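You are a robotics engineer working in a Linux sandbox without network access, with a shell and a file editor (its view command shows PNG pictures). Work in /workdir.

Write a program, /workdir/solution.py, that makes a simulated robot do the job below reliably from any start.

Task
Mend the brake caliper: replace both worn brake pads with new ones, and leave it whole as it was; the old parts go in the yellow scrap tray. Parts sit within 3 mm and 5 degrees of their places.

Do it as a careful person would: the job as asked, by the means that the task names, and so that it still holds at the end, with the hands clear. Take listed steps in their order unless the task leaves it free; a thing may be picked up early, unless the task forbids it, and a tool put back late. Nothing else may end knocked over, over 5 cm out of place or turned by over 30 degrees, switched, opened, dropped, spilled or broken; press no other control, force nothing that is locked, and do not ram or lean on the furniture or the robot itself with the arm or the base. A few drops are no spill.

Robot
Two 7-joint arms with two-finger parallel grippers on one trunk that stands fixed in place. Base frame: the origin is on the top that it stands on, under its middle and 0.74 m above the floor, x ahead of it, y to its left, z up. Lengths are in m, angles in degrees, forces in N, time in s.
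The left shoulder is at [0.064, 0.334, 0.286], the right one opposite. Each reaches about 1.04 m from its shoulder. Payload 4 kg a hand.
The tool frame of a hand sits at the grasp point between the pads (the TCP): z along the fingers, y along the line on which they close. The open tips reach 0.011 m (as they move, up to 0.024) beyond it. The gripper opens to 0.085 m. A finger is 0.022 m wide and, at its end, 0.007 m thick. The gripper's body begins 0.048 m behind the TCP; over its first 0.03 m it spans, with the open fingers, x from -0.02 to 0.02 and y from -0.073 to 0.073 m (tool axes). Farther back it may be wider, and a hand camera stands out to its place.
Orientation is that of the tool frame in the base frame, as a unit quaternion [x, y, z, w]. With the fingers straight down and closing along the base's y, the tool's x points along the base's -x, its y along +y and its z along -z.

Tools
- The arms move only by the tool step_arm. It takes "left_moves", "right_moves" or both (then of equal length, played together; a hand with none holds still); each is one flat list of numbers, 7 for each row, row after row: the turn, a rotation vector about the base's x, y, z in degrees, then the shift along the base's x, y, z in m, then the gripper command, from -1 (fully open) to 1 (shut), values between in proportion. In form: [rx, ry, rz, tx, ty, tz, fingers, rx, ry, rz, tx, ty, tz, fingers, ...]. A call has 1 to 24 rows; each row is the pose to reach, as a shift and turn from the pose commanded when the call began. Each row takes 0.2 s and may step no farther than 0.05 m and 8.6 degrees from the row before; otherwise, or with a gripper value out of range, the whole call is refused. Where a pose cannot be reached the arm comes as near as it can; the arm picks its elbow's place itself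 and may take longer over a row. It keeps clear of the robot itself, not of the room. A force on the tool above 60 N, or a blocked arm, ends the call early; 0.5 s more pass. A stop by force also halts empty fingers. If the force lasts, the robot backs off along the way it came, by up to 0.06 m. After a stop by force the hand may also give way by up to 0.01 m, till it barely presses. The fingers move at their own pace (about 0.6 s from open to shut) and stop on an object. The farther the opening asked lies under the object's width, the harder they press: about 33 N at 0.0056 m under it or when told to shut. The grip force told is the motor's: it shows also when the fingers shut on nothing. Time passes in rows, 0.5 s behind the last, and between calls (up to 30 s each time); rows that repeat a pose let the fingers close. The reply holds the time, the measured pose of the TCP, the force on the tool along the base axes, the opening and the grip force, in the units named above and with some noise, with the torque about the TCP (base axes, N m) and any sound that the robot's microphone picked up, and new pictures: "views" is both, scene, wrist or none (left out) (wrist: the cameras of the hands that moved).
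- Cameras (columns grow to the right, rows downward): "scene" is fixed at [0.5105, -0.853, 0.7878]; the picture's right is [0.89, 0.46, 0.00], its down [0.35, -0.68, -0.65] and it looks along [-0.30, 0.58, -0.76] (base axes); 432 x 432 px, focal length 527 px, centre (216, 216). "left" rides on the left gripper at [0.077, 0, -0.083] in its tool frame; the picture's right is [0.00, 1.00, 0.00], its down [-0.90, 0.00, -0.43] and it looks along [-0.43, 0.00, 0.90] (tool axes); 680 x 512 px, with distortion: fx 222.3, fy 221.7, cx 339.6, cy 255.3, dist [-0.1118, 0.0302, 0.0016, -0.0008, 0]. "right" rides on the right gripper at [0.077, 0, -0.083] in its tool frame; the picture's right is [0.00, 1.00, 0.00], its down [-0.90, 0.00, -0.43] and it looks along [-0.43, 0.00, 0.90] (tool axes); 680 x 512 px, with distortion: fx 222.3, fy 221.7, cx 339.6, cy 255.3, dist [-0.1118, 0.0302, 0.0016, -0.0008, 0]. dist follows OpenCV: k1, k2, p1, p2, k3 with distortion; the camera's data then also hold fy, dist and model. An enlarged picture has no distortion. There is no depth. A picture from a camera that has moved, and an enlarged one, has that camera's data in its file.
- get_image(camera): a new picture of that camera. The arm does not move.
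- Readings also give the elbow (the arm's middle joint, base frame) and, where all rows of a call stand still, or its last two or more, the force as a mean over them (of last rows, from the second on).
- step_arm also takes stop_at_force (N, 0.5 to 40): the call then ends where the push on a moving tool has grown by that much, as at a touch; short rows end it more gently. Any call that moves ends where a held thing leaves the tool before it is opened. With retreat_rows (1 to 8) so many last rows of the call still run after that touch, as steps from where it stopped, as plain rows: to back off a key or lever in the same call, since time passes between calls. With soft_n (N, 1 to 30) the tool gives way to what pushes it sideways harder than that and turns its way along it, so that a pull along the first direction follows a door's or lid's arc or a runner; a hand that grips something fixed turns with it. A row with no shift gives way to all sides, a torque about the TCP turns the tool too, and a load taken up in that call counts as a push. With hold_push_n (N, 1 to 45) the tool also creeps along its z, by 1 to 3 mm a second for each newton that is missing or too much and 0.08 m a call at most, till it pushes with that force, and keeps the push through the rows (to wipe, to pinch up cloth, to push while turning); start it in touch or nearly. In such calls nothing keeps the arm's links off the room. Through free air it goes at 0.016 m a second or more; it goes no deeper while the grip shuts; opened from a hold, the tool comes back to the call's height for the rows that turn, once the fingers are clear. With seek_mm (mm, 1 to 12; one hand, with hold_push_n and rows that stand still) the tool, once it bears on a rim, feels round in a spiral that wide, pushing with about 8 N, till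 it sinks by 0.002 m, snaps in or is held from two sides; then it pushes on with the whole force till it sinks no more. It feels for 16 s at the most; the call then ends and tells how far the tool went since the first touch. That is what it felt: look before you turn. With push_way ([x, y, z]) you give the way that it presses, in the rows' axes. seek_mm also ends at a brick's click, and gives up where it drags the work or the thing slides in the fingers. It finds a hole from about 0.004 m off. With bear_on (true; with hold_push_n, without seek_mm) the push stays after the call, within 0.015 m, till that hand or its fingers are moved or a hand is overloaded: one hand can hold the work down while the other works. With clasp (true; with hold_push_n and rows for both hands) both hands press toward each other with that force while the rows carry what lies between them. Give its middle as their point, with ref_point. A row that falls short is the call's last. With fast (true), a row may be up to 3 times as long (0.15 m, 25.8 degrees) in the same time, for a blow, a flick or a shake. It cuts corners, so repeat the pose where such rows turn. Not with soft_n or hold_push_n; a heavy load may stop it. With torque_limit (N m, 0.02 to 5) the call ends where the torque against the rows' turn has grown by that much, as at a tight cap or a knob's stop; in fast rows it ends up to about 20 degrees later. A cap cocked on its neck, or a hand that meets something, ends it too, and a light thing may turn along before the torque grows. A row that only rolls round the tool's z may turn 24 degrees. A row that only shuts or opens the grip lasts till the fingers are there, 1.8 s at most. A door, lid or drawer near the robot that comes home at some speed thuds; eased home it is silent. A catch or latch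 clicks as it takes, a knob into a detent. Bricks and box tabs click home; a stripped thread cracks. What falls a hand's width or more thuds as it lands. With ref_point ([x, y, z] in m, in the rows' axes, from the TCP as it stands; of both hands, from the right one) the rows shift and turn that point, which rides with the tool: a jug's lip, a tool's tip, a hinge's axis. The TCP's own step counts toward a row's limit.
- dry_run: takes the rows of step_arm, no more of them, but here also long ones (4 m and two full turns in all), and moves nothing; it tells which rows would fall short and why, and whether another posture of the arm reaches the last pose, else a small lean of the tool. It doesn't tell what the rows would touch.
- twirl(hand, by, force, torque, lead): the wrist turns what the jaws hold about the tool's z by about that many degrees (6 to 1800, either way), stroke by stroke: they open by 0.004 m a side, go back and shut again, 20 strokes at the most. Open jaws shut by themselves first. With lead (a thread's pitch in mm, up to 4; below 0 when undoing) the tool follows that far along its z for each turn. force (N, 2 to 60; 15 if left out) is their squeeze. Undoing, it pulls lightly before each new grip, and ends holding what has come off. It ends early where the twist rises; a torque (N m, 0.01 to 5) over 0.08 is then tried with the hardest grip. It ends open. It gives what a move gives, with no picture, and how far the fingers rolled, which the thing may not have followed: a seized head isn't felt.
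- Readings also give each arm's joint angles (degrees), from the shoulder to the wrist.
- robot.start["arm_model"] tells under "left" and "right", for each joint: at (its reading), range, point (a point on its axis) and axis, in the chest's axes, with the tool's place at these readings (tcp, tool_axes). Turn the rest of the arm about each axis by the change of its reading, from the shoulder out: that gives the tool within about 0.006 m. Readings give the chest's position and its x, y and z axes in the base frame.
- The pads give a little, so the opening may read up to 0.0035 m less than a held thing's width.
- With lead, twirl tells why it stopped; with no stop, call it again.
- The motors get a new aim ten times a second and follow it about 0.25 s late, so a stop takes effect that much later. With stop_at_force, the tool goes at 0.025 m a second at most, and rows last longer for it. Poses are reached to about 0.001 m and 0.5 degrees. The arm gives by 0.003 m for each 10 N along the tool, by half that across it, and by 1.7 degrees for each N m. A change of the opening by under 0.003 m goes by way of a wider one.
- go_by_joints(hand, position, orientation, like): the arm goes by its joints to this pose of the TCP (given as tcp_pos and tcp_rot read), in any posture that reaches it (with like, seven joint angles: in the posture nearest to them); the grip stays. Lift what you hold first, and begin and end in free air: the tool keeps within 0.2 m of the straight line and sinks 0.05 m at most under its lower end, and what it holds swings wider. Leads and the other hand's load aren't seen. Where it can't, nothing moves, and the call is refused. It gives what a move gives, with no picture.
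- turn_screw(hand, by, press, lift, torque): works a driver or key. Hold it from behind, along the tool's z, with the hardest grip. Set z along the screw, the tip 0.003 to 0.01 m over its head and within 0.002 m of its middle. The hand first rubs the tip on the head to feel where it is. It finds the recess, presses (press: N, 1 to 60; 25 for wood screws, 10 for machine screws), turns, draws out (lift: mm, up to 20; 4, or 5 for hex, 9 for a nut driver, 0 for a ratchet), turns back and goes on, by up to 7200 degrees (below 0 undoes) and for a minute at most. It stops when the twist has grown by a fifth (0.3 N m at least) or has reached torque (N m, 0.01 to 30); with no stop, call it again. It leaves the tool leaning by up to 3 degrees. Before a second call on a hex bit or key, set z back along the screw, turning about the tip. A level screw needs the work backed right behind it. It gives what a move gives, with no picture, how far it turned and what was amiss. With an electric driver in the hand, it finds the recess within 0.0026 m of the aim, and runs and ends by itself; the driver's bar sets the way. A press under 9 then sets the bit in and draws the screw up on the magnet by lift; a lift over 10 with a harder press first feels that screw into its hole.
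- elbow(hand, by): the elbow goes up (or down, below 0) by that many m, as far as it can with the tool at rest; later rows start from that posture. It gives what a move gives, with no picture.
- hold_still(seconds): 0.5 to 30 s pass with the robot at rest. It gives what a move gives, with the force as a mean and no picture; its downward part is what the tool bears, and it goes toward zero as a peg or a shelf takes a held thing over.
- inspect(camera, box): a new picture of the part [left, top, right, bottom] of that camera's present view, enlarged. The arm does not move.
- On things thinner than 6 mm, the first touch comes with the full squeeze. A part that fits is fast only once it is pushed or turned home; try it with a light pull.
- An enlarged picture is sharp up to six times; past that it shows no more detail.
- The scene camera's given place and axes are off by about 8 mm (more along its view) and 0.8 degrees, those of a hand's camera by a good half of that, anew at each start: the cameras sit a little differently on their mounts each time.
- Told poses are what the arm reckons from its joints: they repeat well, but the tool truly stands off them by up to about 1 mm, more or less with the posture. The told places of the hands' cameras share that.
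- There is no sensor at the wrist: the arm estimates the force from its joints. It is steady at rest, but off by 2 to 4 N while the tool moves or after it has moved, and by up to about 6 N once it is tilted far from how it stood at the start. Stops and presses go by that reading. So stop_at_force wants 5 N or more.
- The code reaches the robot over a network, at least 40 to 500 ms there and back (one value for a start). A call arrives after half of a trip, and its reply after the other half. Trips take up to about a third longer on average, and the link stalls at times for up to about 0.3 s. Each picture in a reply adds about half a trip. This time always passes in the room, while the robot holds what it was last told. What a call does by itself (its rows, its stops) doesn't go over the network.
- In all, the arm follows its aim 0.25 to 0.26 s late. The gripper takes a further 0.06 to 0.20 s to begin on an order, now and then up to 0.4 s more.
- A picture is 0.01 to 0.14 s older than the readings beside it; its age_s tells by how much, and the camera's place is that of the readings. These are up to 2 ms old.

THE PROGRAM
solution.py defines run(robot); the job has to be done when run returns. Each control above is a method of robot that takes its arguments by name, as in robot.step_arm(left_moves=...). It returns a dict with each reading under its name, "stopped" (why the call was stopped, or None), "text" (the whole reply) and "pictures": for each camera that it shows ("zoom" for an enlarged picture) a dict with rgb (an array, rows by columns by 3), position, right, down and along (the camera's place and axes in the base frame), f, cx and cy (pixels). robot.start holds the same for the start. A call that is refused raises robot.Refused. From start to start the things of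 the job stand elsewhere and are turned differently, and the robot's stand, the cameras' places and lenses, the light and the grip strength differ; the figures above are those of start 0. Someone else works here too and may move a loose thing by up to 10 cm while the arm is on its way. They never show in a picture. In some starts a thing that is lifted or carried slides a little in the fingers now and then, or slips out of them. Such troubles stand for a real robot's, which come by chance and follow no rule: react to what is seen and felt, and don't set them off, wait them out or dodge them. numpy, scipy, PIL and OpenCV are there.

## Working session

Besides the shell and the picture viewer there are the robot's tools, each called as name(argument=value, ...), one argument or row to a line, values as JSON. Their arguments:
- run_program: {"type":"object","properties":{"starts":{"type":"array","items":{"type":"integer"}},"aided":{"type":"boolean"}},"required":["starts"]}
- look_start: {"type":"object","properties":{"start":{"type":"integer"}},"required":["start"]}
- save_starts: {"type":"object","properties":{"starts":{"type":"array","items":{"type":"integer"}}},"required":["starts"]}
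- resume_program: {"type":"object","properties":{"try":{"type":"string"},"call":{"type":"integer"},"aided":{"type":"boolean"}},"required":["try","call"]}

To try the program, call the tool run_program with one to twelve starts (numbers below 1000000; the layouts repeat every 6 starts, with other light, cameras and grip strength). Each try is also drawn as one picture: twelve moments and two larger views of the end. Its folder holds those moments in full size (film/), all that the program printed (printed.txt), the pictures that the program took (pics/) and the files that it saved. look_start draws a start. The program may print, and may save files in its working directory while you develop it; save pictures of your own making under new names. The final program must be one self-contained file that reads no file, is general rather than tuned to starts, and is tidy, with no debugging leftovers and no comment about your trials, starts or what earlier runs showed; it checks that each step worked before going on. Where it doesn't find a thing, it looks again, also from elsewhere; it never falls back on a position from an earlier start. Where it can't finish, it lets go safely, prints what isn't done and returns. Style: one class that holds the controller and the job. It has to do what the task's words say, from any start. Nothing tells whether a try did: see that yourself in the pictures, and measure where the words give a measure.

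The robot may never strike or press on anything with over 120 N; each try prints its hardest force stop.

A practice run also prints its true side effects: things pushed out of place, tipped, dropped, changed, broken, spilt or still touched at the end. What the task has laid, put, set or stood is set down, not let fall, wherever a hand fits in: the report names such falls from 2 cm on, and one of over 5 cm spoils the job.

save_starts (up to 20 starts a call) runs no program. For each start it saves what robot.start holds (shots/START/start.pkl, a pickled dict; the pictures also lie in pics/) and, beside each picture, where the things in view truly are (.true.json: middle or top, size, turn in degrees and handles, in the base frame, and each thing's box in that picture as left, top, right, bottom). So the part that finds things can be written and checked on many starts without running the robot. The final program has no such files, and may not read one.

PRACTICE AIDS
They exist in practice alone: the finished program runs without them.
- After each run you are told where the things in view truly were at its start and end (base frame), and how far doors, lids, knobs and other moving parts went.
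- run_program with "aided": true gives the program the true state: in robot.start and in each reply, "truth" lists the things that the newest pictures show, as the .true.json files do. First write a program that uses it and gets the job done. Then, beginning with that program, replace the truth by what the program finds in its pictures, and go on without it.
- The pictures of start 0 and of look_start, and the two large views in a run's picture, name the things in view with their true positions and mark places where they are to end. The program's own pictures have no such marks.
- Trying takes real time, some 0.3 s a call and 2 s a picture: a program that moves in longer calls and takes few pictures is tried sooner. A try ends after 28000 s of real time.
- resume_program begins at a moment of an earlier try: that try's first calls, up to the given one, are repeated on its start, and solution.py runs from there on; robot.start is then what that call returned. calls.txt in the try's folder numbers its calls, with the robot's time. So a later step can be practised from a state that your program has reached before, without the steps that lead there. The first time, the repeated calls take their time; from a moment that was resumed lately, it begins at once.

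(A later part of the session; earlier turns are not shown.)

```bash
cd /workdir && cat src/30_kinds*; sed -n 1,330p src/40_job.py
```

```text
# ------------------------------------------------------------------------------- kinds of things

LEVEL = np.eye(4)
ALONG_X, ALONG_Y, ALONG_Z = turn("z", 90), LEVEL, turn("x", 90)
FLAT = [turn("x", 90), turn("x", -90)]
ON_END = [turn("y", 90), turn("y", -90)]
LEANING = [turn("x", side * tilt) @ turn("y", spin)
           for tilt, step in ((68, 90), (45, 45), (20, 45)) for side in (1, -1) for spin in range(0, 360, step)]
DOWNWARD = [slant @ roll for slant in [LEVEL, *all_round([turn("y", tilt) for tilt in (15, 30, 45, 60)], 45)]
            for roll in all_round([turn("x", 180)], 30)]


def grips(point_mm, closing, width_mm, contacts, cost=0.0, step=5):
    """Grips on a point of a thing from all round the line on which the fingers close.

    A contact tells where the point lies on the fingers' faces, in mm aside from their middle and
    back from their tips, and what that adds to the cost.
    """
    width = width_mm * MM
    frames = [shift(*np.multiply(point_mm, MM)) @ closing @ turn("y", lean) @ turn("z", side)
              for lean, side in product(range(0, 360, step), (0, 180))]
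    return [Record(pose=frame @ shift(aside * MM, 0, depth * MM - finger_reach(width)), cost=cost + extra,
                   width=width, opening=min(width + 0.009, FULL_GAP))
            for frame, (aside, depth, extra) in product(frames, contacts)]


def pad_grips(lining):
    """Grips across the plate's edges, and pinches on its faces for a pad that stands awkwardly."""
    on_edge = [(0, 8, 0), (0, 6, 0.3), (0, 4, 0.8), (0, 1.2, 2)]
    on_edge += [(s * aside, depth, cost) for s in (1, -1)
                for aside, depth, cost in ((7, 4, 1.5), (5.5, 2.5, 1.8), (3.5, 1.2, 2.2), (10.3, 0.8, 6))]
    found = [*grips((0, 0, 55), ALONG_X, 22, on_edge), *grips((0, 0, 32), ALONG_X, 65, on_edge, 1),
             *grips((0, 0, 30), ALONG_Z, 60, on_edge[1:4], 2, 15)]
    for point, width in (((0, 0, 53), 4), ((25, 0, 39), 4), ((-25, 0, 39), 4), ((0, -lining / 2, 8), 4 + lining)):
        found += grips(point, ALONG_Y, width, [(0, 4, 0)], 3, 30)
    for grip in found:  # a pad that the hand's camera sees edge on is hard to measure
        grip.cost += 20 * max(0.04 - abs((grip.pose @ CAMERA_MOUNT)[1, 3]), 0)
    return found


def cover_grips():
    contacts = [(0, 7, 0), (0, 3, 0.4), (0, -1, 1), (7, 3, 1.2), (-7, 3, 1.2)]
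    return [*grips((0, 0, 10), ALONG_Y, 36, contacts), *grips((0, 0, 10), ALONG_X, 79, contacts, 1),
            *(grip for x in (22, -22) for grip in grips((x, 0, 10), ALONG_Y, 36, contacts[:3], 1.5, 15))]


def pin_grips():
    """Grips from above on the head; the less of its length lies between the fingers, the more they cost."""
    found, axis = [], np.outer(np.arange(-16.5, 0), (0, MM, 0))
    for roll, y in product((0, 15, -15, 30, -30), range(-24, 4, 3)):
        for grip in grips((0, y, 0), turn("y", roll) @ ALONG_X, 11.4, [(0, 6.5, 0), (0, 4.5, 0.6)], abs(roll) / 15):
            x, _, z = apply(invert(grip.pose), axis).T
            length_mm = np.sum((np.abs(x) < 0.011) & (z < finger_reach(grip.width) - 0.004))
            grip.cost += 0.12 * (17 - length_mm)
            if length_mm >= 7 and grip.pose[2, 2] < -0.3:
                found.append(grip)
    return found


def touches(solids, pose):
    """Ways to set the shut fingertips down on a part at a pose, in the form of grips."""
    tips = list(product((-0.0105, 0.0105), (-0.0065, 0.0065), [finger_reach(0)]))
    frames = [shift(*-min(apply(attitude, tips), key=lambda corner: corner[2])) @ attitude for attitude in DOWNWARD]
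    found = []
    for way, aside in [(LEVEL, 0), *product(all_round([LEVEL], 45), [0.022])]:
        x, y, z = apply(pose, middle_of(solids)) + aside * way[:3, 0]
        top = level_under((x, y, z + 0.05), [(part, pose) for part in solids])
        found += [Record(pose=invert(pose) @ shift(x, y, top + 0.002) @ frame, cost=50 * aside, width=0, opening=0)
                  for frame in frames if top > 0]
    return found


def kind(name, solids, colour, rests=([LEVEL],), holds=()):
    """Rests are the attitudes in which such a thing can lie on a level, in groups with the handiest first."""
    corners = corners_of(solids) / MM
    balls = balls_in(zip(corners.min(axis=0), corners.max(axis=0)), 5, 0) if holds else None
    return Record(name=name, solids=solids, colour=colour, rests=rests, grips=holds, balls=balls)


CALIPER = kind("caliper", caliper_model(), "red")
BOARD = kind("pad board", board_model(), "wood")
TRAY = kind("scrap tray", tray_model(), "yellow")
COVER = kind("cover", cover_model(), "dark", [[LEVEL], FLAT + ON_END, [turn("x", 180)]], cover_grips())
PIN = kind("pin", pin_model(), "gold", holds=pin_grips())
WORN_PAD = kind("worn pad", pad_model("brown", 1), "brown", [FLAT], pad_grips(1))
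NEW_PAD = kind("new pad", pad_model("teal", 5), "teal", [FLAT[:1], FLAT[1:]], pad_grips(5))

COVER_SEAT = shift(z=0.106)
PIN_SEATS = [shift(x, -0.030, 0.098) for x in (-0.021, 0.021)]
PAD_SEATS = [turn("z", yaw) @ shift(0, 0.00925, 0.060) for yaw in (0, 180)]
HOLDER_SEATS = [shift(y=y) @ turn("z", yaw) @ shift(0, 0.0024, 0.009) for yaw in (0, 180) for y in (-0.0523, 0.0377)]
PIN_TRAVEL = 0.0395  # frees both pads and leaves the pin resting in the front wall


def drawn_out(seat, length):
    """The place of a pin that is drawn out of its seat. Once it is clear of the pads it sags in the wall."""
    sag = np.interp(length, (0.012, 0.038, 0.046), (0, 4.2, 7))
    return seat @ shift(y=0.008) @ turn("x", sag) @ shift(y=-0.008 - length)


def seating(seat, short):
    """A way to leave a part in its seat: where it is let go, perhaps a little short, and where it comes to rest."""
    return Record(place=raised(seat, short), rest=seat, cost=500 * short)


def layings(its_kind, rests, spot, level, cost=0.0):
    """Ways to leave a part on a spot. A pad may touch down with one edge and sink flat from there."""
    leans = [(LEVEL, 0)] + [(turn(axis, s * angle), extra) for s in (1, -1) if its_kind is not COVER
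                            for axis, angle, extra in (("x", 30, 1), ("x", 45, 5), ("y", 45, 6))]
    return [Record(place=resting(its_kind.solids, attitude @ lean, *spot, level),
                   rest=resting(its_kind.solids, attitude, *spot, level), cost=cost + extra)
            for attitude, (lean, extra) in product(all_round(rests, 30), leans)]
# -------------------------------------------------------------------------------------- the job

LOOKOUTS = {side: shift(0.36, y, 0.47) @ turn("x", 180) for side, y in zip(HANDS, (0.25, -0.25))}
STAND_OFF = shift(z=-0.035)
LIFT = 0.07
LONGEST_ROW = 0.05, 8.6
ATTEMPTS = 30
EASY_LEG = 12
GOOD_FIT, SURE_FIT = 0.5, 0.65
NUDGES = np.array(sorted(product((0, -0.6, 0.6), repeat=2), key=np.linalg.norm)) * MM
CELL, CELLS = 0.01, 280
HAND_OUTLINE = np.array([(0.085, 0, -0.09, 1), (-0.06, 0, -0.09, 1), (0, 0.06, -0.07, 1), (0, -0.06, -0.07, 1),
                         (0.05, 0, -0.15, 1), (0, 0, -0.2, 1), (0, 0, -0.26, 1), (0, 0, -0.33, 1)])


def cell_of(points):
    """Indices into the maps of the bench."""
    return tuple(np.clip(np.rint(points[..., axis] / CELL).astype(int) + CELLS // 2, 0, CELLS - 1) for axis in (0, 1))


def cheapest_first(costs):
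    """The indices of a table's finite costs, in rising order."""
    return zip(*np.unravel_index(np.argsort(costs, axis=None)[:np.isfinite(costs).sum()], costs.shape))


def is_near(pose, other, length, angle):
    return all(np.less(distance(pose, other), (length, angle)))


def pose_of(item):
    """A thing's or a hand's pose. Each has its place on a base: another thing, a hand, or None for the bench."""
    return LEVEL if item is None else pose_of(item.base) @ item.place


def centre_of(thing):
    return apply(pose_of(thing), middle_of(thing.kind.solids))


def rebase(thing, base, pose, seat=None, grip=None):
    thing.base, thing.place, thing.seat, thing.grip = base, invert(pose_of(base)) @ pose, seat, grip


def standing_out(pin):
    return max(pin.seat[1, 3] - pin.place[1, 3], 0.0)


class CaliperJob:
    """The controller and the job.

    An attempt that goes wrong raises InterruptedError and is made anew. A step that cannot be done
    at all raises RuntimeError.
    """

    def __init__(self, robot):
        self.robot = robot
        self.hands = [Record(side=side, base=None, opening=FULL_GAP, mount=CAMERA_MOUNT, gains=np.ones(3),
                             lens=robot.start["pictures"][side]) for side in HANDS]
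        self.cover_is_fast = True
        self.note(robot.start)
        self.active = self.hands[0]
        self.bench = np.zeros((CELLS, CELLS), bool)
        self.unseen_below = np.full((CELLS, CELLS), 0.3)
        self.setbacks, self.bystanders, self.things = [], [], []
        self.caliper, self.board, self.tray = self.add(CALIPER), self.add(BOARD), self.add(TRAY)
        self.cover = self.add(COVER, self.caliper, COVER_SEAT)
        self.pins = [self.add(PIN, self.caliper, seat) for seat in PIN_SEATS]
        self.worn_pads = [self.add(WORN_PAD, self.caliper, seat) for seat in PAD_SEATS]
        self.new_pads = [self.add(NEW_PAD, self.board, seat) for seat in HOLDER_SEATS[:2]]

    def add(self, its_kind, base=None, seat=None):
        self.things.append(Record(kind=its_kind, base=base, place=seat, seat=seat, grip=None,
                                  in_doubt=not base, has_fallen=False))
        return self.things[-1]

    # ------------------------------------------------------------------------------------ steps

    def steps(self):
        return [("find the caliper, the new pads and the scrap tray", self.survey),
                ("take the cover off", self.remove_cover),
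                ("draw the pins", self.draw_pins),
                ("lay the worn pads in the scrap tray", self.scrap_pads),
                ("set the new pads in", self.fit_pads),
                ("push the pins home", self.push_pins),
                ("put the cover back on", self.fit_cover),
                ("check the scrap tray", self.check_scrap)]

    def run(self):
        steps = self.steps()
        try:
            while steps:
                steps[0][1]()
                steps.pop(0)
        except (RuntimeError, self.robot.Refused) as problem:
            print(f"Stopped, as {problem}. Not done: {'; '.join(label for label, _ in steps)}.")
        try:
            held = [thing for thing in self.things if thing.grip]
            self.persist(held, lambda _: True, lambda thing: self.bring(thing, self.stopovers(thing)))
            self.park(self.active)
        except (RuntimeError, self.robot.Refused) as problem:
            print(f"The hands are not clear, as {problem}.")

    def persist(self, things, is_done, attempt):
        """Make attempts until each of the things has been seen to be done with."""
        self.setbacks, trouble = [], "the attempts lead nowhere"
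        for _ in range(ATTEMPTS):
            try:
                for thing in self.things:
                    if thing.in_doubt:
                        self.locate(thing)
                waiting = [thing for thing in things if thing.grip or thing.has_fallen or not is_done(thing)]
                if not waiting:
                    return
                attempt(min(waiting, key=lambda thing: (not thing.grip, thing.seat is not None)))
            except InterruptedError as setback:
                trouble = setback
        raise RuntimeError(trouble)

    def survey(self):
        for hand in sorted(self.hands, key=lambda each: abs(each.place[1, 3])):
            self.park(hand)
        for hand in self.hands:
            self.calibrate(hand)
        for thing in (self.caliper, self.board, self.tray):
            self.locate(thing)
        self.park(self.active)
        self.map_bench()

    def remove_cover(self):
        self.persist([self.cover], lambda cover: pose_of(cover)[2, 2] > 0.99 and pose_of(cover)[2, 3] < 0.004,
                     lambda cover: self.bring(cover, self.stopovers(cover)))

    def draw_pins(self):
        self.persist(self.pins, lambda pin: standing_out(pin) > PIN_TRAVEL - 0.0015, lambda pin: self.slide_pin(pin, PIN_TRAVEL))

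    def scrap_pads(self):
        self.persist(self.worn_pads, self.is_in_tray, lambda pad: self.bring(pad, [self.tray_site(), *self.stopovers(pad)]))

    def fit_pads(self):
        self.persist(self.new_pads, self.is_fitted, lambda pad: self.bring(pad, self.seat_sites(pad) + self.stopovers(pad)))

    def push_pins(self):
        self.persist(self.pins, lambda pin: standing_out(pin) < 0.001, lambda pin: self.slide_pin(pin, 0.0))

    def fit_cover(self):
        self.persist([self.cover], lambda cover: self.is_fitted(cover) and self.cover_is_fast,
                     lambda cover: self.bring(cover, self.seat_sites(cover) + self.stopovers(cover)))

    def check_scrap(self):
        for thing in (self.tray, *self.worn_pads):
            thing.in_doubt = True
        self.scrap_pads()

    def is_fitted(self, thing):
        return thing.base is self.caliper and is_near(thing.place, thing.seat, 0.0025, 4)

    def is_in_tray(self, thing):
        corners = apply(invert(pose_of(self.tray)) @ pose_of(thing), corners_of(thing.kind.solids))
        return (np.abs(corners[:, :2]) < (0.087, 0.102)).all() and corners[:, 2].min() < 0.02

    # --------------------------------------------------------------------------------- handling

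    @contextmanager
    def trying(self, pose):
        """Should what follows go wrong, this pose of the tool is less welcome from then on."""
        self.setbacks.append(pose)
        yield
        self.setbacks.pop()

    def slide_pin(self, pin, drawn):
        """Slide a pin along its bore toward where its head stands off the wall by the length given."""
        hand, grip, stop = self.plan_stroke(pin, drawn)
        x, z = NUDGES[len(self.setbacks) % len(NUDGES)]
        with self.trying(pose_of(pin) @ grip.pose):
            self.grasp(hand, pin, grip)
            held = invert(pose_of(pin)) @ hand.place
            on_axis = pose_of(self.caliper) @ pin.seat @ shift(x, 0, z)
            self.push(hand, on_axis @ shift(y=-standing_out(pin)) @ held, 15, 0.002)
            resisted = not self.push(hand, on_axis @ shift(y=-stop if stop else 0.007) @ held, 8, 0.0015)
            pin.place, pin.in_doubt = invert(pose_of(self.caliper)) @ hand.place @ invert(held), True
            if not stop and resisted and standing_out(pin) < 0.005:  # nothing but the wall can stop it there
                pin.place = pin.seat
            self.let_go(hand, grip)
            self.track(hand, pin)
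            if abs(standing_out(pin) - stop) > 0.003:
                raise InterruptedError("a pin does not slide as far as it should")

    def bring(self, thing, sites):
        """Take a thing to the first of the sites, or to a later one where the grip has to change on the way."""
        if not thing.grip:
            thing.has_fallen = False
            leg = self.route(thing, pose_of(thing), sites)
            if not leg:
                self.doubt_around(thing)
                leg = thing.seat is None and self.plan_drag(thing, sites)
                self.setbacks.append(pose_of(thing) @ leg.grip.pose if leg else self.active.place)
                if leg:
                    self.drag(thing, leg)
                raise InterruptedError(f"no hand can get at the {thing.kind.name}")
            with self.trying(pose_of(thing) @ leg.grip.pose):
                self.grasp(leg.hand, thing, leg.grip)
                self.lift(leg.hand, thing, leg.grip)
        leg = self.route(thing, None, sites) or self.plan_release(thing, sites)
        with self.trying(self.tool_for(thing, leg.site, leg.option.place)):
            self.put_down(leg.hand, thing, leg.site, leg.option)

    def drag(self, thing, leg):
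        """Slide a part along under the shut fingertips."""
        hand, start = leg.hand, pose_of(thing)
        tool, hand.opening = start @ leg.grip.pose, 0.0
        self.activate(hand)
        if self.travel(hand, raised(tool, LIFT / 3)):
            self.push(hand, raised(tool, -0.008), 6, 0.002)
            if is_near(hand.place, tool, 0.009, 3):
                self.move(hand, [leg.option.rest @ invert(start) @ hand.place], 0.003, hold_push_n=7, push_way=[0, 0, -1])
                rebase(thing, None, leg.option.rest)
            self.move(hand, [raised(hand.place, LIFT / 3)], 0.005)

    def grasp(self, hand, thing, grip):
        """Close the fingers on a thing, measuring it twice on the way there."""
        self.activate(hand)
        hand.opening = grip.opening
        if not self.travel(hand, pose_of(thing) @ grip.pose @ STAND_OFF):
            raise InterruptedError(f"the arm does not get to the {thing.kind.name}")
        self.set_fingers(hand, grip.opening)
        self.track(hand, thing)
        self.push(hand, pose_of(thing) @ grip.pose @ shift(z=-0.02), 10, 0.005, rest=2)
        self.track(hand, thing)
        goal = pose_of(thing) @ grip.pose
        self.push(hand, goal, 10, 0.004)
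        if is_near(hand.place, goal, 0.003, 2):
            room = gauge(self.obstacles(hand, thing))(hand_balls(grip.width, grip.width), [goal])
            if thing.seat is None and thing is not self.cover and room < 0.002:
                self.push(hand, raised(goal, -0.002), 6, 0.001)  # right down to what a thin pad lies on
            self.set_fingers(hand, 0.0)
            if hand.gap > EMPTY_GAP and abs(hand.gap - grip.width) < 0.004:
                return
        self.let_go(hand, grip)
        thing.in_doubt = True
        raise InterruptedError(f"the fingers do not get hold of the {thing.kind.name}")

    def lift(self, hand, thing, grip):
        """Lift a thing. If it sticks, or is seen to have slid in the fingers, it is put back."""
        start, base, pose, seat = hand.place, thing.base, pose_of(thing), thing.seat
        origin = Record(base=base, depth=next((site.depth for site in self.seat_sites(thing) if site.base is base), 0))
        as_it_was = seating(thing.place if seat is None else seat, 0)
        rebase(thing, hand, pose, grip=grip)
        if not self.push(hand, raised(start, LIFT), 25, 0.005):
            self.push(hand, start, 10, 0.003)
            rebase(thing, base, pose, seat)
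            self.let_go(hand, grip)
            raise InterruptedError(f"the {thing.kind.name} is stuck")
        self.refine(self.close_up(hand, thing), thing)
        tips = shift(z=finger_reach(grip.width))
        if not is_near(invert(thing.place) @ tips, grip.pose @ tips, 0.004, 360):
            self.put_down(hand, thing, origin, as_it_was)
            raise InterruptedError(f"the {thing.kind.name} keeps sliding in the fingers")

    def put_down(self, hand, thing, site, option):
        self.activate(hand)
        goal = self.tool_for(thing, site, option.place)
        if not self.travel(hand, raised(goal, LIFT)):
            raise InterruptedError(f"the arm does not get the {thing.kind.name} to its place")
        view = self.close_up(hand, thing, site.base)
        self.refine(view, thing)
        if site.base:
            self.confirm(view, site.base)
        if not (self.insert if site.depth else self.lay)(hand, thing, site, option):
            self.push(hand, raised(goal, LIFT), 25, 0.005)
            raise InterruptedError(f"the {thing.kind.name} does not go into its place")
        grip, thing.in_doubt = thing.grip, True
        rebase(thing, site.base, pose_of(site.base) @ option.rest, seat=option.rest if site.depth else None)
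        self.let_go(hand, grip)
        if site.depth:
            self.track(hand, thing)

    @staticmethod
    def tool_for(thing, site, place):
        """The pose of the hand that holds a thing at a place on a site."""
        return pose_of(site.base) @ place @ invert(thing.place)

    def lay(self, hand, thing, site, option):
        """Lower a thing until it touches down. Tells whether that is about where it should."""
        goal = self.tool_for(thing, site, option.place)
        if self.push(hand, raised(goal, 0.008), 10, 0.005):
            self.push(hand, raised(goal, -0.004), 6, 0.002)
        return is_near(hand.place, goal, 0.015, 5)

    def insert(self, hand, thing, site, option):
        """Line a thing up over its seat and push it in. Tells whether it got there."""
        for nudge in NUDGES:
            over = raised(option.rest, site.depth) @ shift(*nudge)
            for _ in range(4):
                if not self.push(hand, self.tool_for(thing, site, over), 15, 0.005, rest=3):
                    return False
                view = self.close_up(hand, thing)
                self.refine(view, thing)
                self.confirm(view, site.base)
                if is_near(hand.place, self.tool_for(thing, site, over), 0.001, 1):
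                    break
            if self.push(hand, self.tool_for(thing, site, raised(over, -min(0.016, site.depth - 0.003))), 7, 0.001):
                goal = self.tool_for(thing, site, option.place)
                self.push(hand, raised(goal, -0.007 * is_near(option.place, option.rest, MM, 1)), 8, 0.002)
                if hand.place[2, 3] < goal[2, 3] + 0.003 and (thing is not self.cover or self.snap_on(hand)):
                    return True
        return False

    def snap_on(self, hand):
        """Bear down on the cover, each time harder, until it is heard to snap on. Tells whether it has."""
        for force in (15, 25):
            self.move(hand, [hand.place], rest=8, hold_push_n=force, push_way=[0, 0, -1])
            if self.cover_is_fast:
                break
        self.move(hand, [hand.place], rest=8, hold_push_n=5, push_way=[0, 0, -1])
        return self.cover_is_fast

    def let_go(self, hand, grip):
        self.set_fingers(hand, grip.opening)
        self.move(hand, [hand.place @ STAND_OFF], 0.012, rest=2)

    # ------------------------------------------------------------------------------------ sites

    def seat_sites(self, thing):
        """The free seats that a part fits, with how deep it goes into them."""
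        def site(base, seats, shorts, depth):
            taken = [other.place for other in self.things if other.base is base and other is not thing]
            free = [seat for seat in seats if not any(is_near(seat, place, 0.01, 360) for place in taken)]
            return Record(base=base, options=[seating(*each) for each in product(free, shorts)], depth=depth)

        if thing is self.cover:
            return [site(self.caliper, [COVER_SEAT], [0], 0.008)]
```

```bash
cd /workdir && sed -n 331,620p src/40_job.py
```

```text
        return [site(self.caliper, PAD_SEATS, [0, 0.006, 0.012], 0.054), site(self.board, HOLDER_SEATS, [0, 0.008], 0.028)]

    def tray_site(self):
        options = [option for y in (-0.04, 0.04) for option in layings(WORN_PAD, FLAT, (0, y), 0.004)]
        return Record(base=self.tray, options=options, depth=0)

    def surroundings(self, thing):
        """A site with places all round a part. The more bare bench one has about it, the less it costs."""
        room = ndimage.uniform_filter(self.bench.astype(float), 15)
        balls, options = thing.kind.balls, []
        sunken = max(0, *(balls[:, 3] - apply(pose_of(thing), balls[:, :3])[:, 2] - 0.003))
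        for way, length in product(all_round([LEVEL], 30), (0.03, 0.06)):
            offset = length * way[:3, 0] + sunken * UP
            place, cell = shift(*offset) @ pose_of(thing), cell_of(centre_of(thing) + offset)
            if not self.unseen_below[cell]:
                options.append(Record(place=place, rest=place, cost=-20 * room[cell]))
        return Record(base=None, options=options, depth=0)

    def stopovers(self, thing, groups=None):
        """Sites on the bare bench near a part, one for each way that it can lie there, the handiest first."""
        room = ndimage.distance_transform_edt(self.bench) * CELL
        spots = (2 * np.argwhere(room[::2, ::2] > 0.04) - CELLS // 2) * CELL
        costs = 8 * np.linalg.norm(spots - centre_of(thing)[:2], axis=1) - 50 * np.minimum(room[cell_of(spots)], 0.08)
        chosen = []
        for index in np.argsort(costs):
            if len(chosen) < 5 and all(np.linalg.norm(spots[index] - spots[other]) > 0.06 for other in chosen):
                chosen.append(index)
        return [Record(base=None, depth=0,
                       options=[option for i in chosen for option in layings(thing.kind, rests, spots[i], 0, costs[i])])
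                for rests in groups or thing.kind.rests]

    # --------------------------------------------------------------------------------- planning

    def route(self, thing, start, sites, limits=(EASY_LEG, np.inf)):
        """The first leg of a way to the first site, of easy legs if there is one.

        Later sites are stopovers that lead on to earlier ones.
        """
        for limit, (rank, site) in product(limits, enumerate(sites)):
            for leg in islice(self.legs(thing, start, site, thing.kind.grips, limit), 8):
                if rank == 0 or self.route(thing, pose_of(site.base) @ leg.option.rest, sites[:rank], [limit - 1]):
                    return leg
        return None

    def legs(self, thing, start, site, holds=(), limit=np.inf):
        """Ways to take a thing to a site, the best first: from a pose, or as it is held if that is None."""
        if start is None:
            hands, choices = [thing.base], [Record(**{**vars(thing.grip), "pose": invert(thing.place)})]
        else:
            hands, choices = self.hands, holds
        poses = np.array([choice.pose for choice in choices])
        goals = [pose_of(site.base) @ option.place for option in site.options]
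        costs = np.full((len(hands), len(goals), len(choices)), np.inf)
        for hand, table in zip(hands, costs):
            taking = np.zeros(1) if start is None else self.effort(hand, start @ poses) + [each.cost for each in choices]
            usable = np.isfinite(taking)
            for row, goal, option in zip(table, goals, site.options) if usable.any() else ():
                row[usable] = taking[usable] + self.effort(hand, goal @ poses[usable]) + option.cost
        at_goal = [gauge(self.obstacles(hand, thing)) for hand in hands]

        @lru_cache(None)
        def at_start(h):
            return gauge(self.obstacles(hands[h], thing) + [(part, start) for part in thing.kind.solids])

        @lru_cache(None)
        def can_take(h, c):
            grip = choices[c]
            return start is None or (self.has_room(at_start(h), hands[h], grip, start, 0)
                                     and at_goal[h](hand_balls(grip.width, grip.width), [start @ grip.pose]) > 0)

        @lru_cache(None)
        def is_free(g):
            rest = pose_of(site.base) @ site.options[g].rest
            return site.depth or at_goal[0](thing.kind.balls, [raised(goals[g], 0.004), raised(rest, 0.004)]).min() > 0

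        taken, slack = set(), 0.003 if start is None else 0.0005
        for h, g, c in cheapest_first(np.where(costs < limit, costs, np.inf)):
            if (g not in taken and is_free(g) and can_take(h, c)
                    and self.has_room(at_goal[h], hands[h], choices[c], goals[g], slack)):
                taken.add(g)
                yield Record(hand=hands[h], grip=choices[c], site=site, option=site.options[g])

    @staticmethod
    def has_room(clearance, hand, grip, pose, slack):
        """Whether a hand can come to a grip on a thing at a pose, and lift it from there."""
        tool = pose @ grip.pose
        balls = hand_balls(grip.opening, grip.width)
        if clearance(balls, [tool]) < -slack:
            return False
        way = [tool, tool @ between(LEVEL, STAND_OFF, 0.4), tool @ STAND_OFF, raised(tool, LIFT / 3), raised(tool, LIFT)]
        postures = posture_for(hand.side, np.array(way), posture_for(hand.side, tool))
        return joint_reserve(postures).min() > 0 and clearance(balls, way[1:]).min() > -slack

    def plan_release(self, thing, sites):
        """Any way at all to set a held part down, at worst in whatever attitude it has in a hand that points down."""
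        as_held = [tool @ thing.place for tool in DOWNWARD[::12] if tool[2, 2] < -0.8]
        for site in sites + self.stopovers(thing, [as_held]):
            for leg in self.legs(thing, None, site):
                return leg
        raise RuntimeError(f"there is nowhere to put the {thing.kind.name} down")

    def plan_drag(self, thing, sites):
        """A way to slide a part to where a route leads on from it, or at least to where it has more room."""
        start = pose_of(thing)
        legs = list(islice(self.legs(thing, start, self.surroundings(thing), touches(thing.kind.solids, start)), 8))
        return next(chain((leg for leg in legs if self.route(thing, leg.option.rest, sites, [np.inf])), legs), None)

    def plan_stroke(self, pin, drawn):
        """The hand and grip that best slide a pin to its goal or part of the way, and how far out it then stands."""
        on_axis, now = pose_of(self.caliper) @ pin.seat, standing_out(pin)
        stops = np.linspace(drawn, now, 6)[:-1]
        ways = np.array([[pose_of(pin)] + [on_axis @ shift(y=-out) for out in np.linspace(now, stop, 3)] for stop in stops])
        tools = ways[:, :, None] @ np.array([grip.pose for grip in PIN.grips])
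        costs = np.array([self.effort(hand, tools).max(axis=1) for hand in self.hands])
        costs += np.add.outer([0, 3, 3.5, 4.5, 6], [grip.cost for grip in PIN.grips])
        gauges = [gauge(self.obstacles(hand, pin)) for hand in self.hands]
        for h, s, g in cheapest_first(costs):
            if all(self.has_room(gauges[h], self.hands[h], PIN.grips[g], pose, -0.001) for pose in ways[s]):
                return self.hands[h], PIN.grips[g], stops[s]
        pin.in_doubt = True
        raise InterruptedError("no hand has room to slide a pin")

    def effort(self, hand, poses):
        """What speaks against each of some poses of a hand; infinite where it cannot or should not take it."""
        reserve = joint_reserve(posture_for(hand.side, poses))
        tilt = np.degrees(np.arccos(np.clip(-poses[..., 2, 2], -1, 1)))
        reach = np.linalg.norm(poses[..., :2, 3] - SHOULDERS[hand.side][:2], axis=-1)
        setbacks = sum((np.abs(poses - pose) < (0.2, 0.2, 0.2, 0.012)).all(axis=(-2, -1)) for pose in self.setbacks)
        cost = (tilt / 40) ** 2 + 4 / (np.abs(reserve) + 2) + 5 * reach + 6 * self.share_unseen(poses) + setbacks
        tool_across, wrist_across = (
            (poses[..., 1, 3] - back * poses[..., 1, 2]) * np.sign(SHOULDERS[hand.side][1]) < -limit
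            for back, limit in ((0, 0.14), (HAND_LENGTH, 0.18)))  # in the other arm's room
        return np.where((reserve > 0) & (tilt < 80) & (setbacks < 3) & ~wrist_across, cost + 6 * tool_across, np.inf)

    def share_unseen(self, poses):
        """How much of a hand, at each of some poses, is in room that has not been seen to be empty."""
        points = np.einsum("...ij,nj->...ni", poses, HAND_OUTLINE)
        tops = self.unseen_below[cell_of(points)]
        return ((tops > 0) & (points[..., 2] < tops + 0.04)).mean(axis=-1)

    def plan_way(self, hand, goal):
        """Poses that lead to a goal or straight over it: up as far as needed, then across by the joints.

        To pass the other arm, the shoulder may turn ahead of the other joints or after them.
        """
        load = self.load_of(hand)
        gap = round(max(hand.gap, hand.opening), 3)
        balls = hand_balls(gap, gap)
        if load:
            carried = np.column_stack([apply(load.place, load.kind.balls[:, :3]), load.kind.balls[:, 3]])
            balls = np.concatenate([balls, carried])
        clearance = gauge(self.obstacles(hand, load))
        final, best, least = posture_for(hand.side, goal), None, np.inf
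        tightest = min(clearance(balls, [hand.place])[0] - MM, 0)
        heights = (0, 0.04, 0.1, 0.2)
        for rise, drop, lead in sorted(product(heights, heights, (0, 0.3, -0.3)), key=lambda each: np.abs(each).sum()):
            ends = np.array([posture_for(hand.side, raised(hand.place, rise), hand.posture),
                             posture_for(hand.side, raised(goal, drop), final)])
            cost = rise + drop + abs(lead)
            if cost < least and (joint_reserve(ends)[[rise > 0, drop > 0]] > 0).all():
                shares = np.linspace([0] * 6, 1, int(np.ptp(ends, axis=0).sum() / 8) + 3)
                shares += lead * np.sin(np.pi * shares) * (1, -1, -1, -1, -1, -1)
                swing = [pose_in(hand.side, posture) for posture in ends[0] + shares * (ends[1] - ends[0])]
                gaps = clearance(balls, swing[1:-1])
                upright = [raised(pose, height / 2) for pose, height in ((hand.place, rise), (goal, drop)) if height]
                cost += (20 * np.maximum(0.025 - gaps, 0).mean() + 10 * max(0.012 - gaps.min(), 0) + (gaps.min() < 0)
                         + self.share_unseen(np.array(swing)).mean())
                if cost < least and (np.append(gaps, clearance(balls, upright)) > tightest).all():
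                    best, least = swing, cost
        return best

    def obstacles(self, hand, *left_out):
        """All (solid, pose) pairs around a hand, with the other arm at its lookout."""
        side = HANDS[hand.side == "left"]
        tool, shoulder = LOOKOUTS[side][:3, 3], SHOULDERS[side]
        elbow, wrist = shoulder + UPPER_ARM * UP, tool + HAND_LENGTH * UP
        robot = TRUNK + [limb(shoulder, elbow, 0.06), limb(elbow, wrist, 0.06), limb(wrist, tool - 0.02 * UP, 0.085)]
        return [(part, LEVEL) for part in robot] + self.bystanders + [
            (part, pose_of(thing)) for thing in self.things for part in thing.kind.solids
            if all(thing is not other for other in left_out) and (thing.base or thing).place is not None]

    def load_of(self, hand):
        return next((thing for thing in self.things if thing.base is hand), None)

    # ----------------------------------------------------------------------------------- seeing

    def view(self, hand, picture):
        screens = [(part, hand.place) for part in finger_model(hand.gap)]
        return make_view(picture, hand.gains, hand.place @ hand.mount, screens)

    def wide_view(self, hand):
        return self.view(hand, self.note(self.robot.get_image(camera=hand.side))["pictures"][hand.side])

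    def zoom(self, hand, points, margin):
        """An enlarged view of points and a margin round them."""
        wide = make_view(hand.lens, hand.gains, hand.place @ hand.mount)
        pixels = project(wide, points[:, None] + margin * np.concatenate([np.eye(3), -np.eye(3)]))
        size = np.array(wide.rgb.shape[1::-1])
        low, high = np.clip([pixels.min(axis=0), pixels.max(axis=0)], 0, size)
        half = size / 2 * np.clip(((high - low) / size).max(), 1 / 6, 0.7)
        middle = np.clip((low + high) / 2, half, size - half)
        box = [int(edge) for edge in (*(middle - half), *(middle + half))]
        return self.view(hand, self.robot.inspect(camera=hand.side, box=box)["pictures"]["zoom"])

    def close_up(self, hand, *things):
        corners = [apply(pose_of(thing), corners_of(thing.kind.solids)) for thing in things if thing]
        return self.zoom(hand, np.concatenate(corners), 0.03)

    def calibrate(self, hand):
        """Find a camera's colour balance from the bench and its true mount from the fingers that it sees."""
        hand.gains = colour_gains([hand.lens["rgb"], self.robot.get_image(camera=hand.side)["pictures"][hand.side]["rgb"]])
        sights = []
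        for opening in (0.03, FULL_GAP):
            self.set_fingers(hand, opening)
            view = self.zoom(hand, apply(hand.place, [(0, opening / 2, 0), (0, -opening / 2, 0)]), 0.03)
            view.screens = []
            sights.append((view, finger_model(hand.gap)))
        best = best_first(fit_mount(sights, CAMERA_MOUNT @ shift(*offset))
                          for offset in MM * np.array(list(product((-3, 3), (-3, 3), (-15, -5, 5, 15)))))[0]
        if best.quality < GOOD_FIT:
            raise RuntimeError(f"the {hand.side} camera does not show the fingers as expected")
        hand.mount = best.pose

    def map_bench(self):
        """Note where the bench is bare, where the leaflet stands, and how low the rest of the room is seen to be empty."""
        steps = (np.arange(CELLS) - CELLS // 2) * CELL
        cells = np.stack([*np.meshgrid(steps, steps, indexing="ij"), np.zeros((CELLS, CELLS))], axis=-1)

        def mark_known(solids, pose):
            extent = corners_of(solids).max(axis=0) + 0.025
            self.unseen_below[(np.abs(apply(invert(pose), cells)) < extent).all(axis=-1)] = 0

        views = [self.wide_view(hand) for hand in self.hands]
        for view in views:
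            pixels = project(view, cells).reshape(CELLS, CELLS, 2)
            bare = likeness(sample(cv2.blur(view.rgb, (3, 3)), pixels), "green") > 0.5
            bare = ndimage.binary_opening(ndimage.binary_closing(bare & in_picture(view, pixels)))
            self.bench |= bare
            for height in np.arange(0, 0.3, CELL):
                points = cells[bare] + (view.pose[:3, 3] - cells[bare]) * height / view.pose[2, 3]
                np.minimum.at(self.unseen_below, cell_of(points), height)
        for thing in (self.caliper, self.board, self.tray):
            mark_known(thing.kind.solids, thing.place)
        feet = cells[ndimage.binary_dilation(self.bench) & (self.unseen_below > 0)]
        card, hull = leaflet_model()
        leaflet = find_card(views, card, feet, self.obstacles(self.active))
        if leaflet.quality > SURE_FIT:
            self.bystanders.append((hull, leaflet.pose))
            mark_known([hull], leaflet.pose)
        self.unseen_below[(self.unseen_below >= 0.3) & (np.abs(cells[..., 1]) > 0.38)] = np.inf  # perhaps a wall
        self.unseen_below = ndimage.maximum_filter(ndimage.minimum_filter(self.unseen_below, 2), 7)

    def refine(self, view, thing):
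        """Correct a thing's place from a view. Tells whether the view shows it there."""
        if thing.kind is PIN:
            return self.refine_pin(view, thing)
        solids, others = thing.kind.solids, self.obstacles(self.active, thing)
        base, pivot = pose_of(thing.base), shift(*middle_of(solids))

        def fit(places, spread, reach):
            return best_first(fit_pose(view, solids, base @ place, spread, reach, others, pivot) for place in places)[0]

        if thing.grip:
            tips = shift(z=finger_reach(thing.grip.width) - 0.005)
            pivot, spread = invert(thing.place) @ tips, (0.003, 0.0005, 0.003, 1.5, 8, 1.5)
            best = fit([thing.place], spread, 0.006)
            if best.quality < SURE_FIT:
                slid = [tips @ shift(z=slide) @ turn("y", angle) @ invert(pivot)
                        for slide, angle in product((0, 0.008), range(-60, 61, 15))]
                best = best_first([best, fit(slid, spread, 0.01)])[0]
        elif not thing.kind.grips:
            pivot = shift(z=corners_of(solids)[:, 2].max())
            level = shift(*thing.place[:2, 3]) @ turn("z", np.degrees(np.arctan2(*thing.place[1::-1, 0])))
            best = fit([level], (0.005, 0.005, 0.002, 0.15, 0.15, 2), 0.008)
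        elif thing.seat is not None:
            best = fit([thing.seat], (0.0007, 0.0007, 0.002, 1.5, 1, 1), 0.003)
        else:
            best = settled(view, solids, fit_loose(view, thing.kind, pose_of(thing), (0.005, 4), 0.008, others), others)
            seen = cover_pose(view, best.pose) if thing is self.cover else None
            if seen is not None and not is_near(seen, best.pose, 0.01, 90):
                return False
        if best.quality > GOOD_FIT:
            thing.place = invert(base) @ best.pose
        return best.quality > GOOD_FIT

    def refine_pin(self, view, pin):
        """Correct how a pin stands in its bore. Tells whether the view shows how far it is drawn.

        Only a view from the side does, and less exactly than the hand has measured it in sliding the pin.
        """
```

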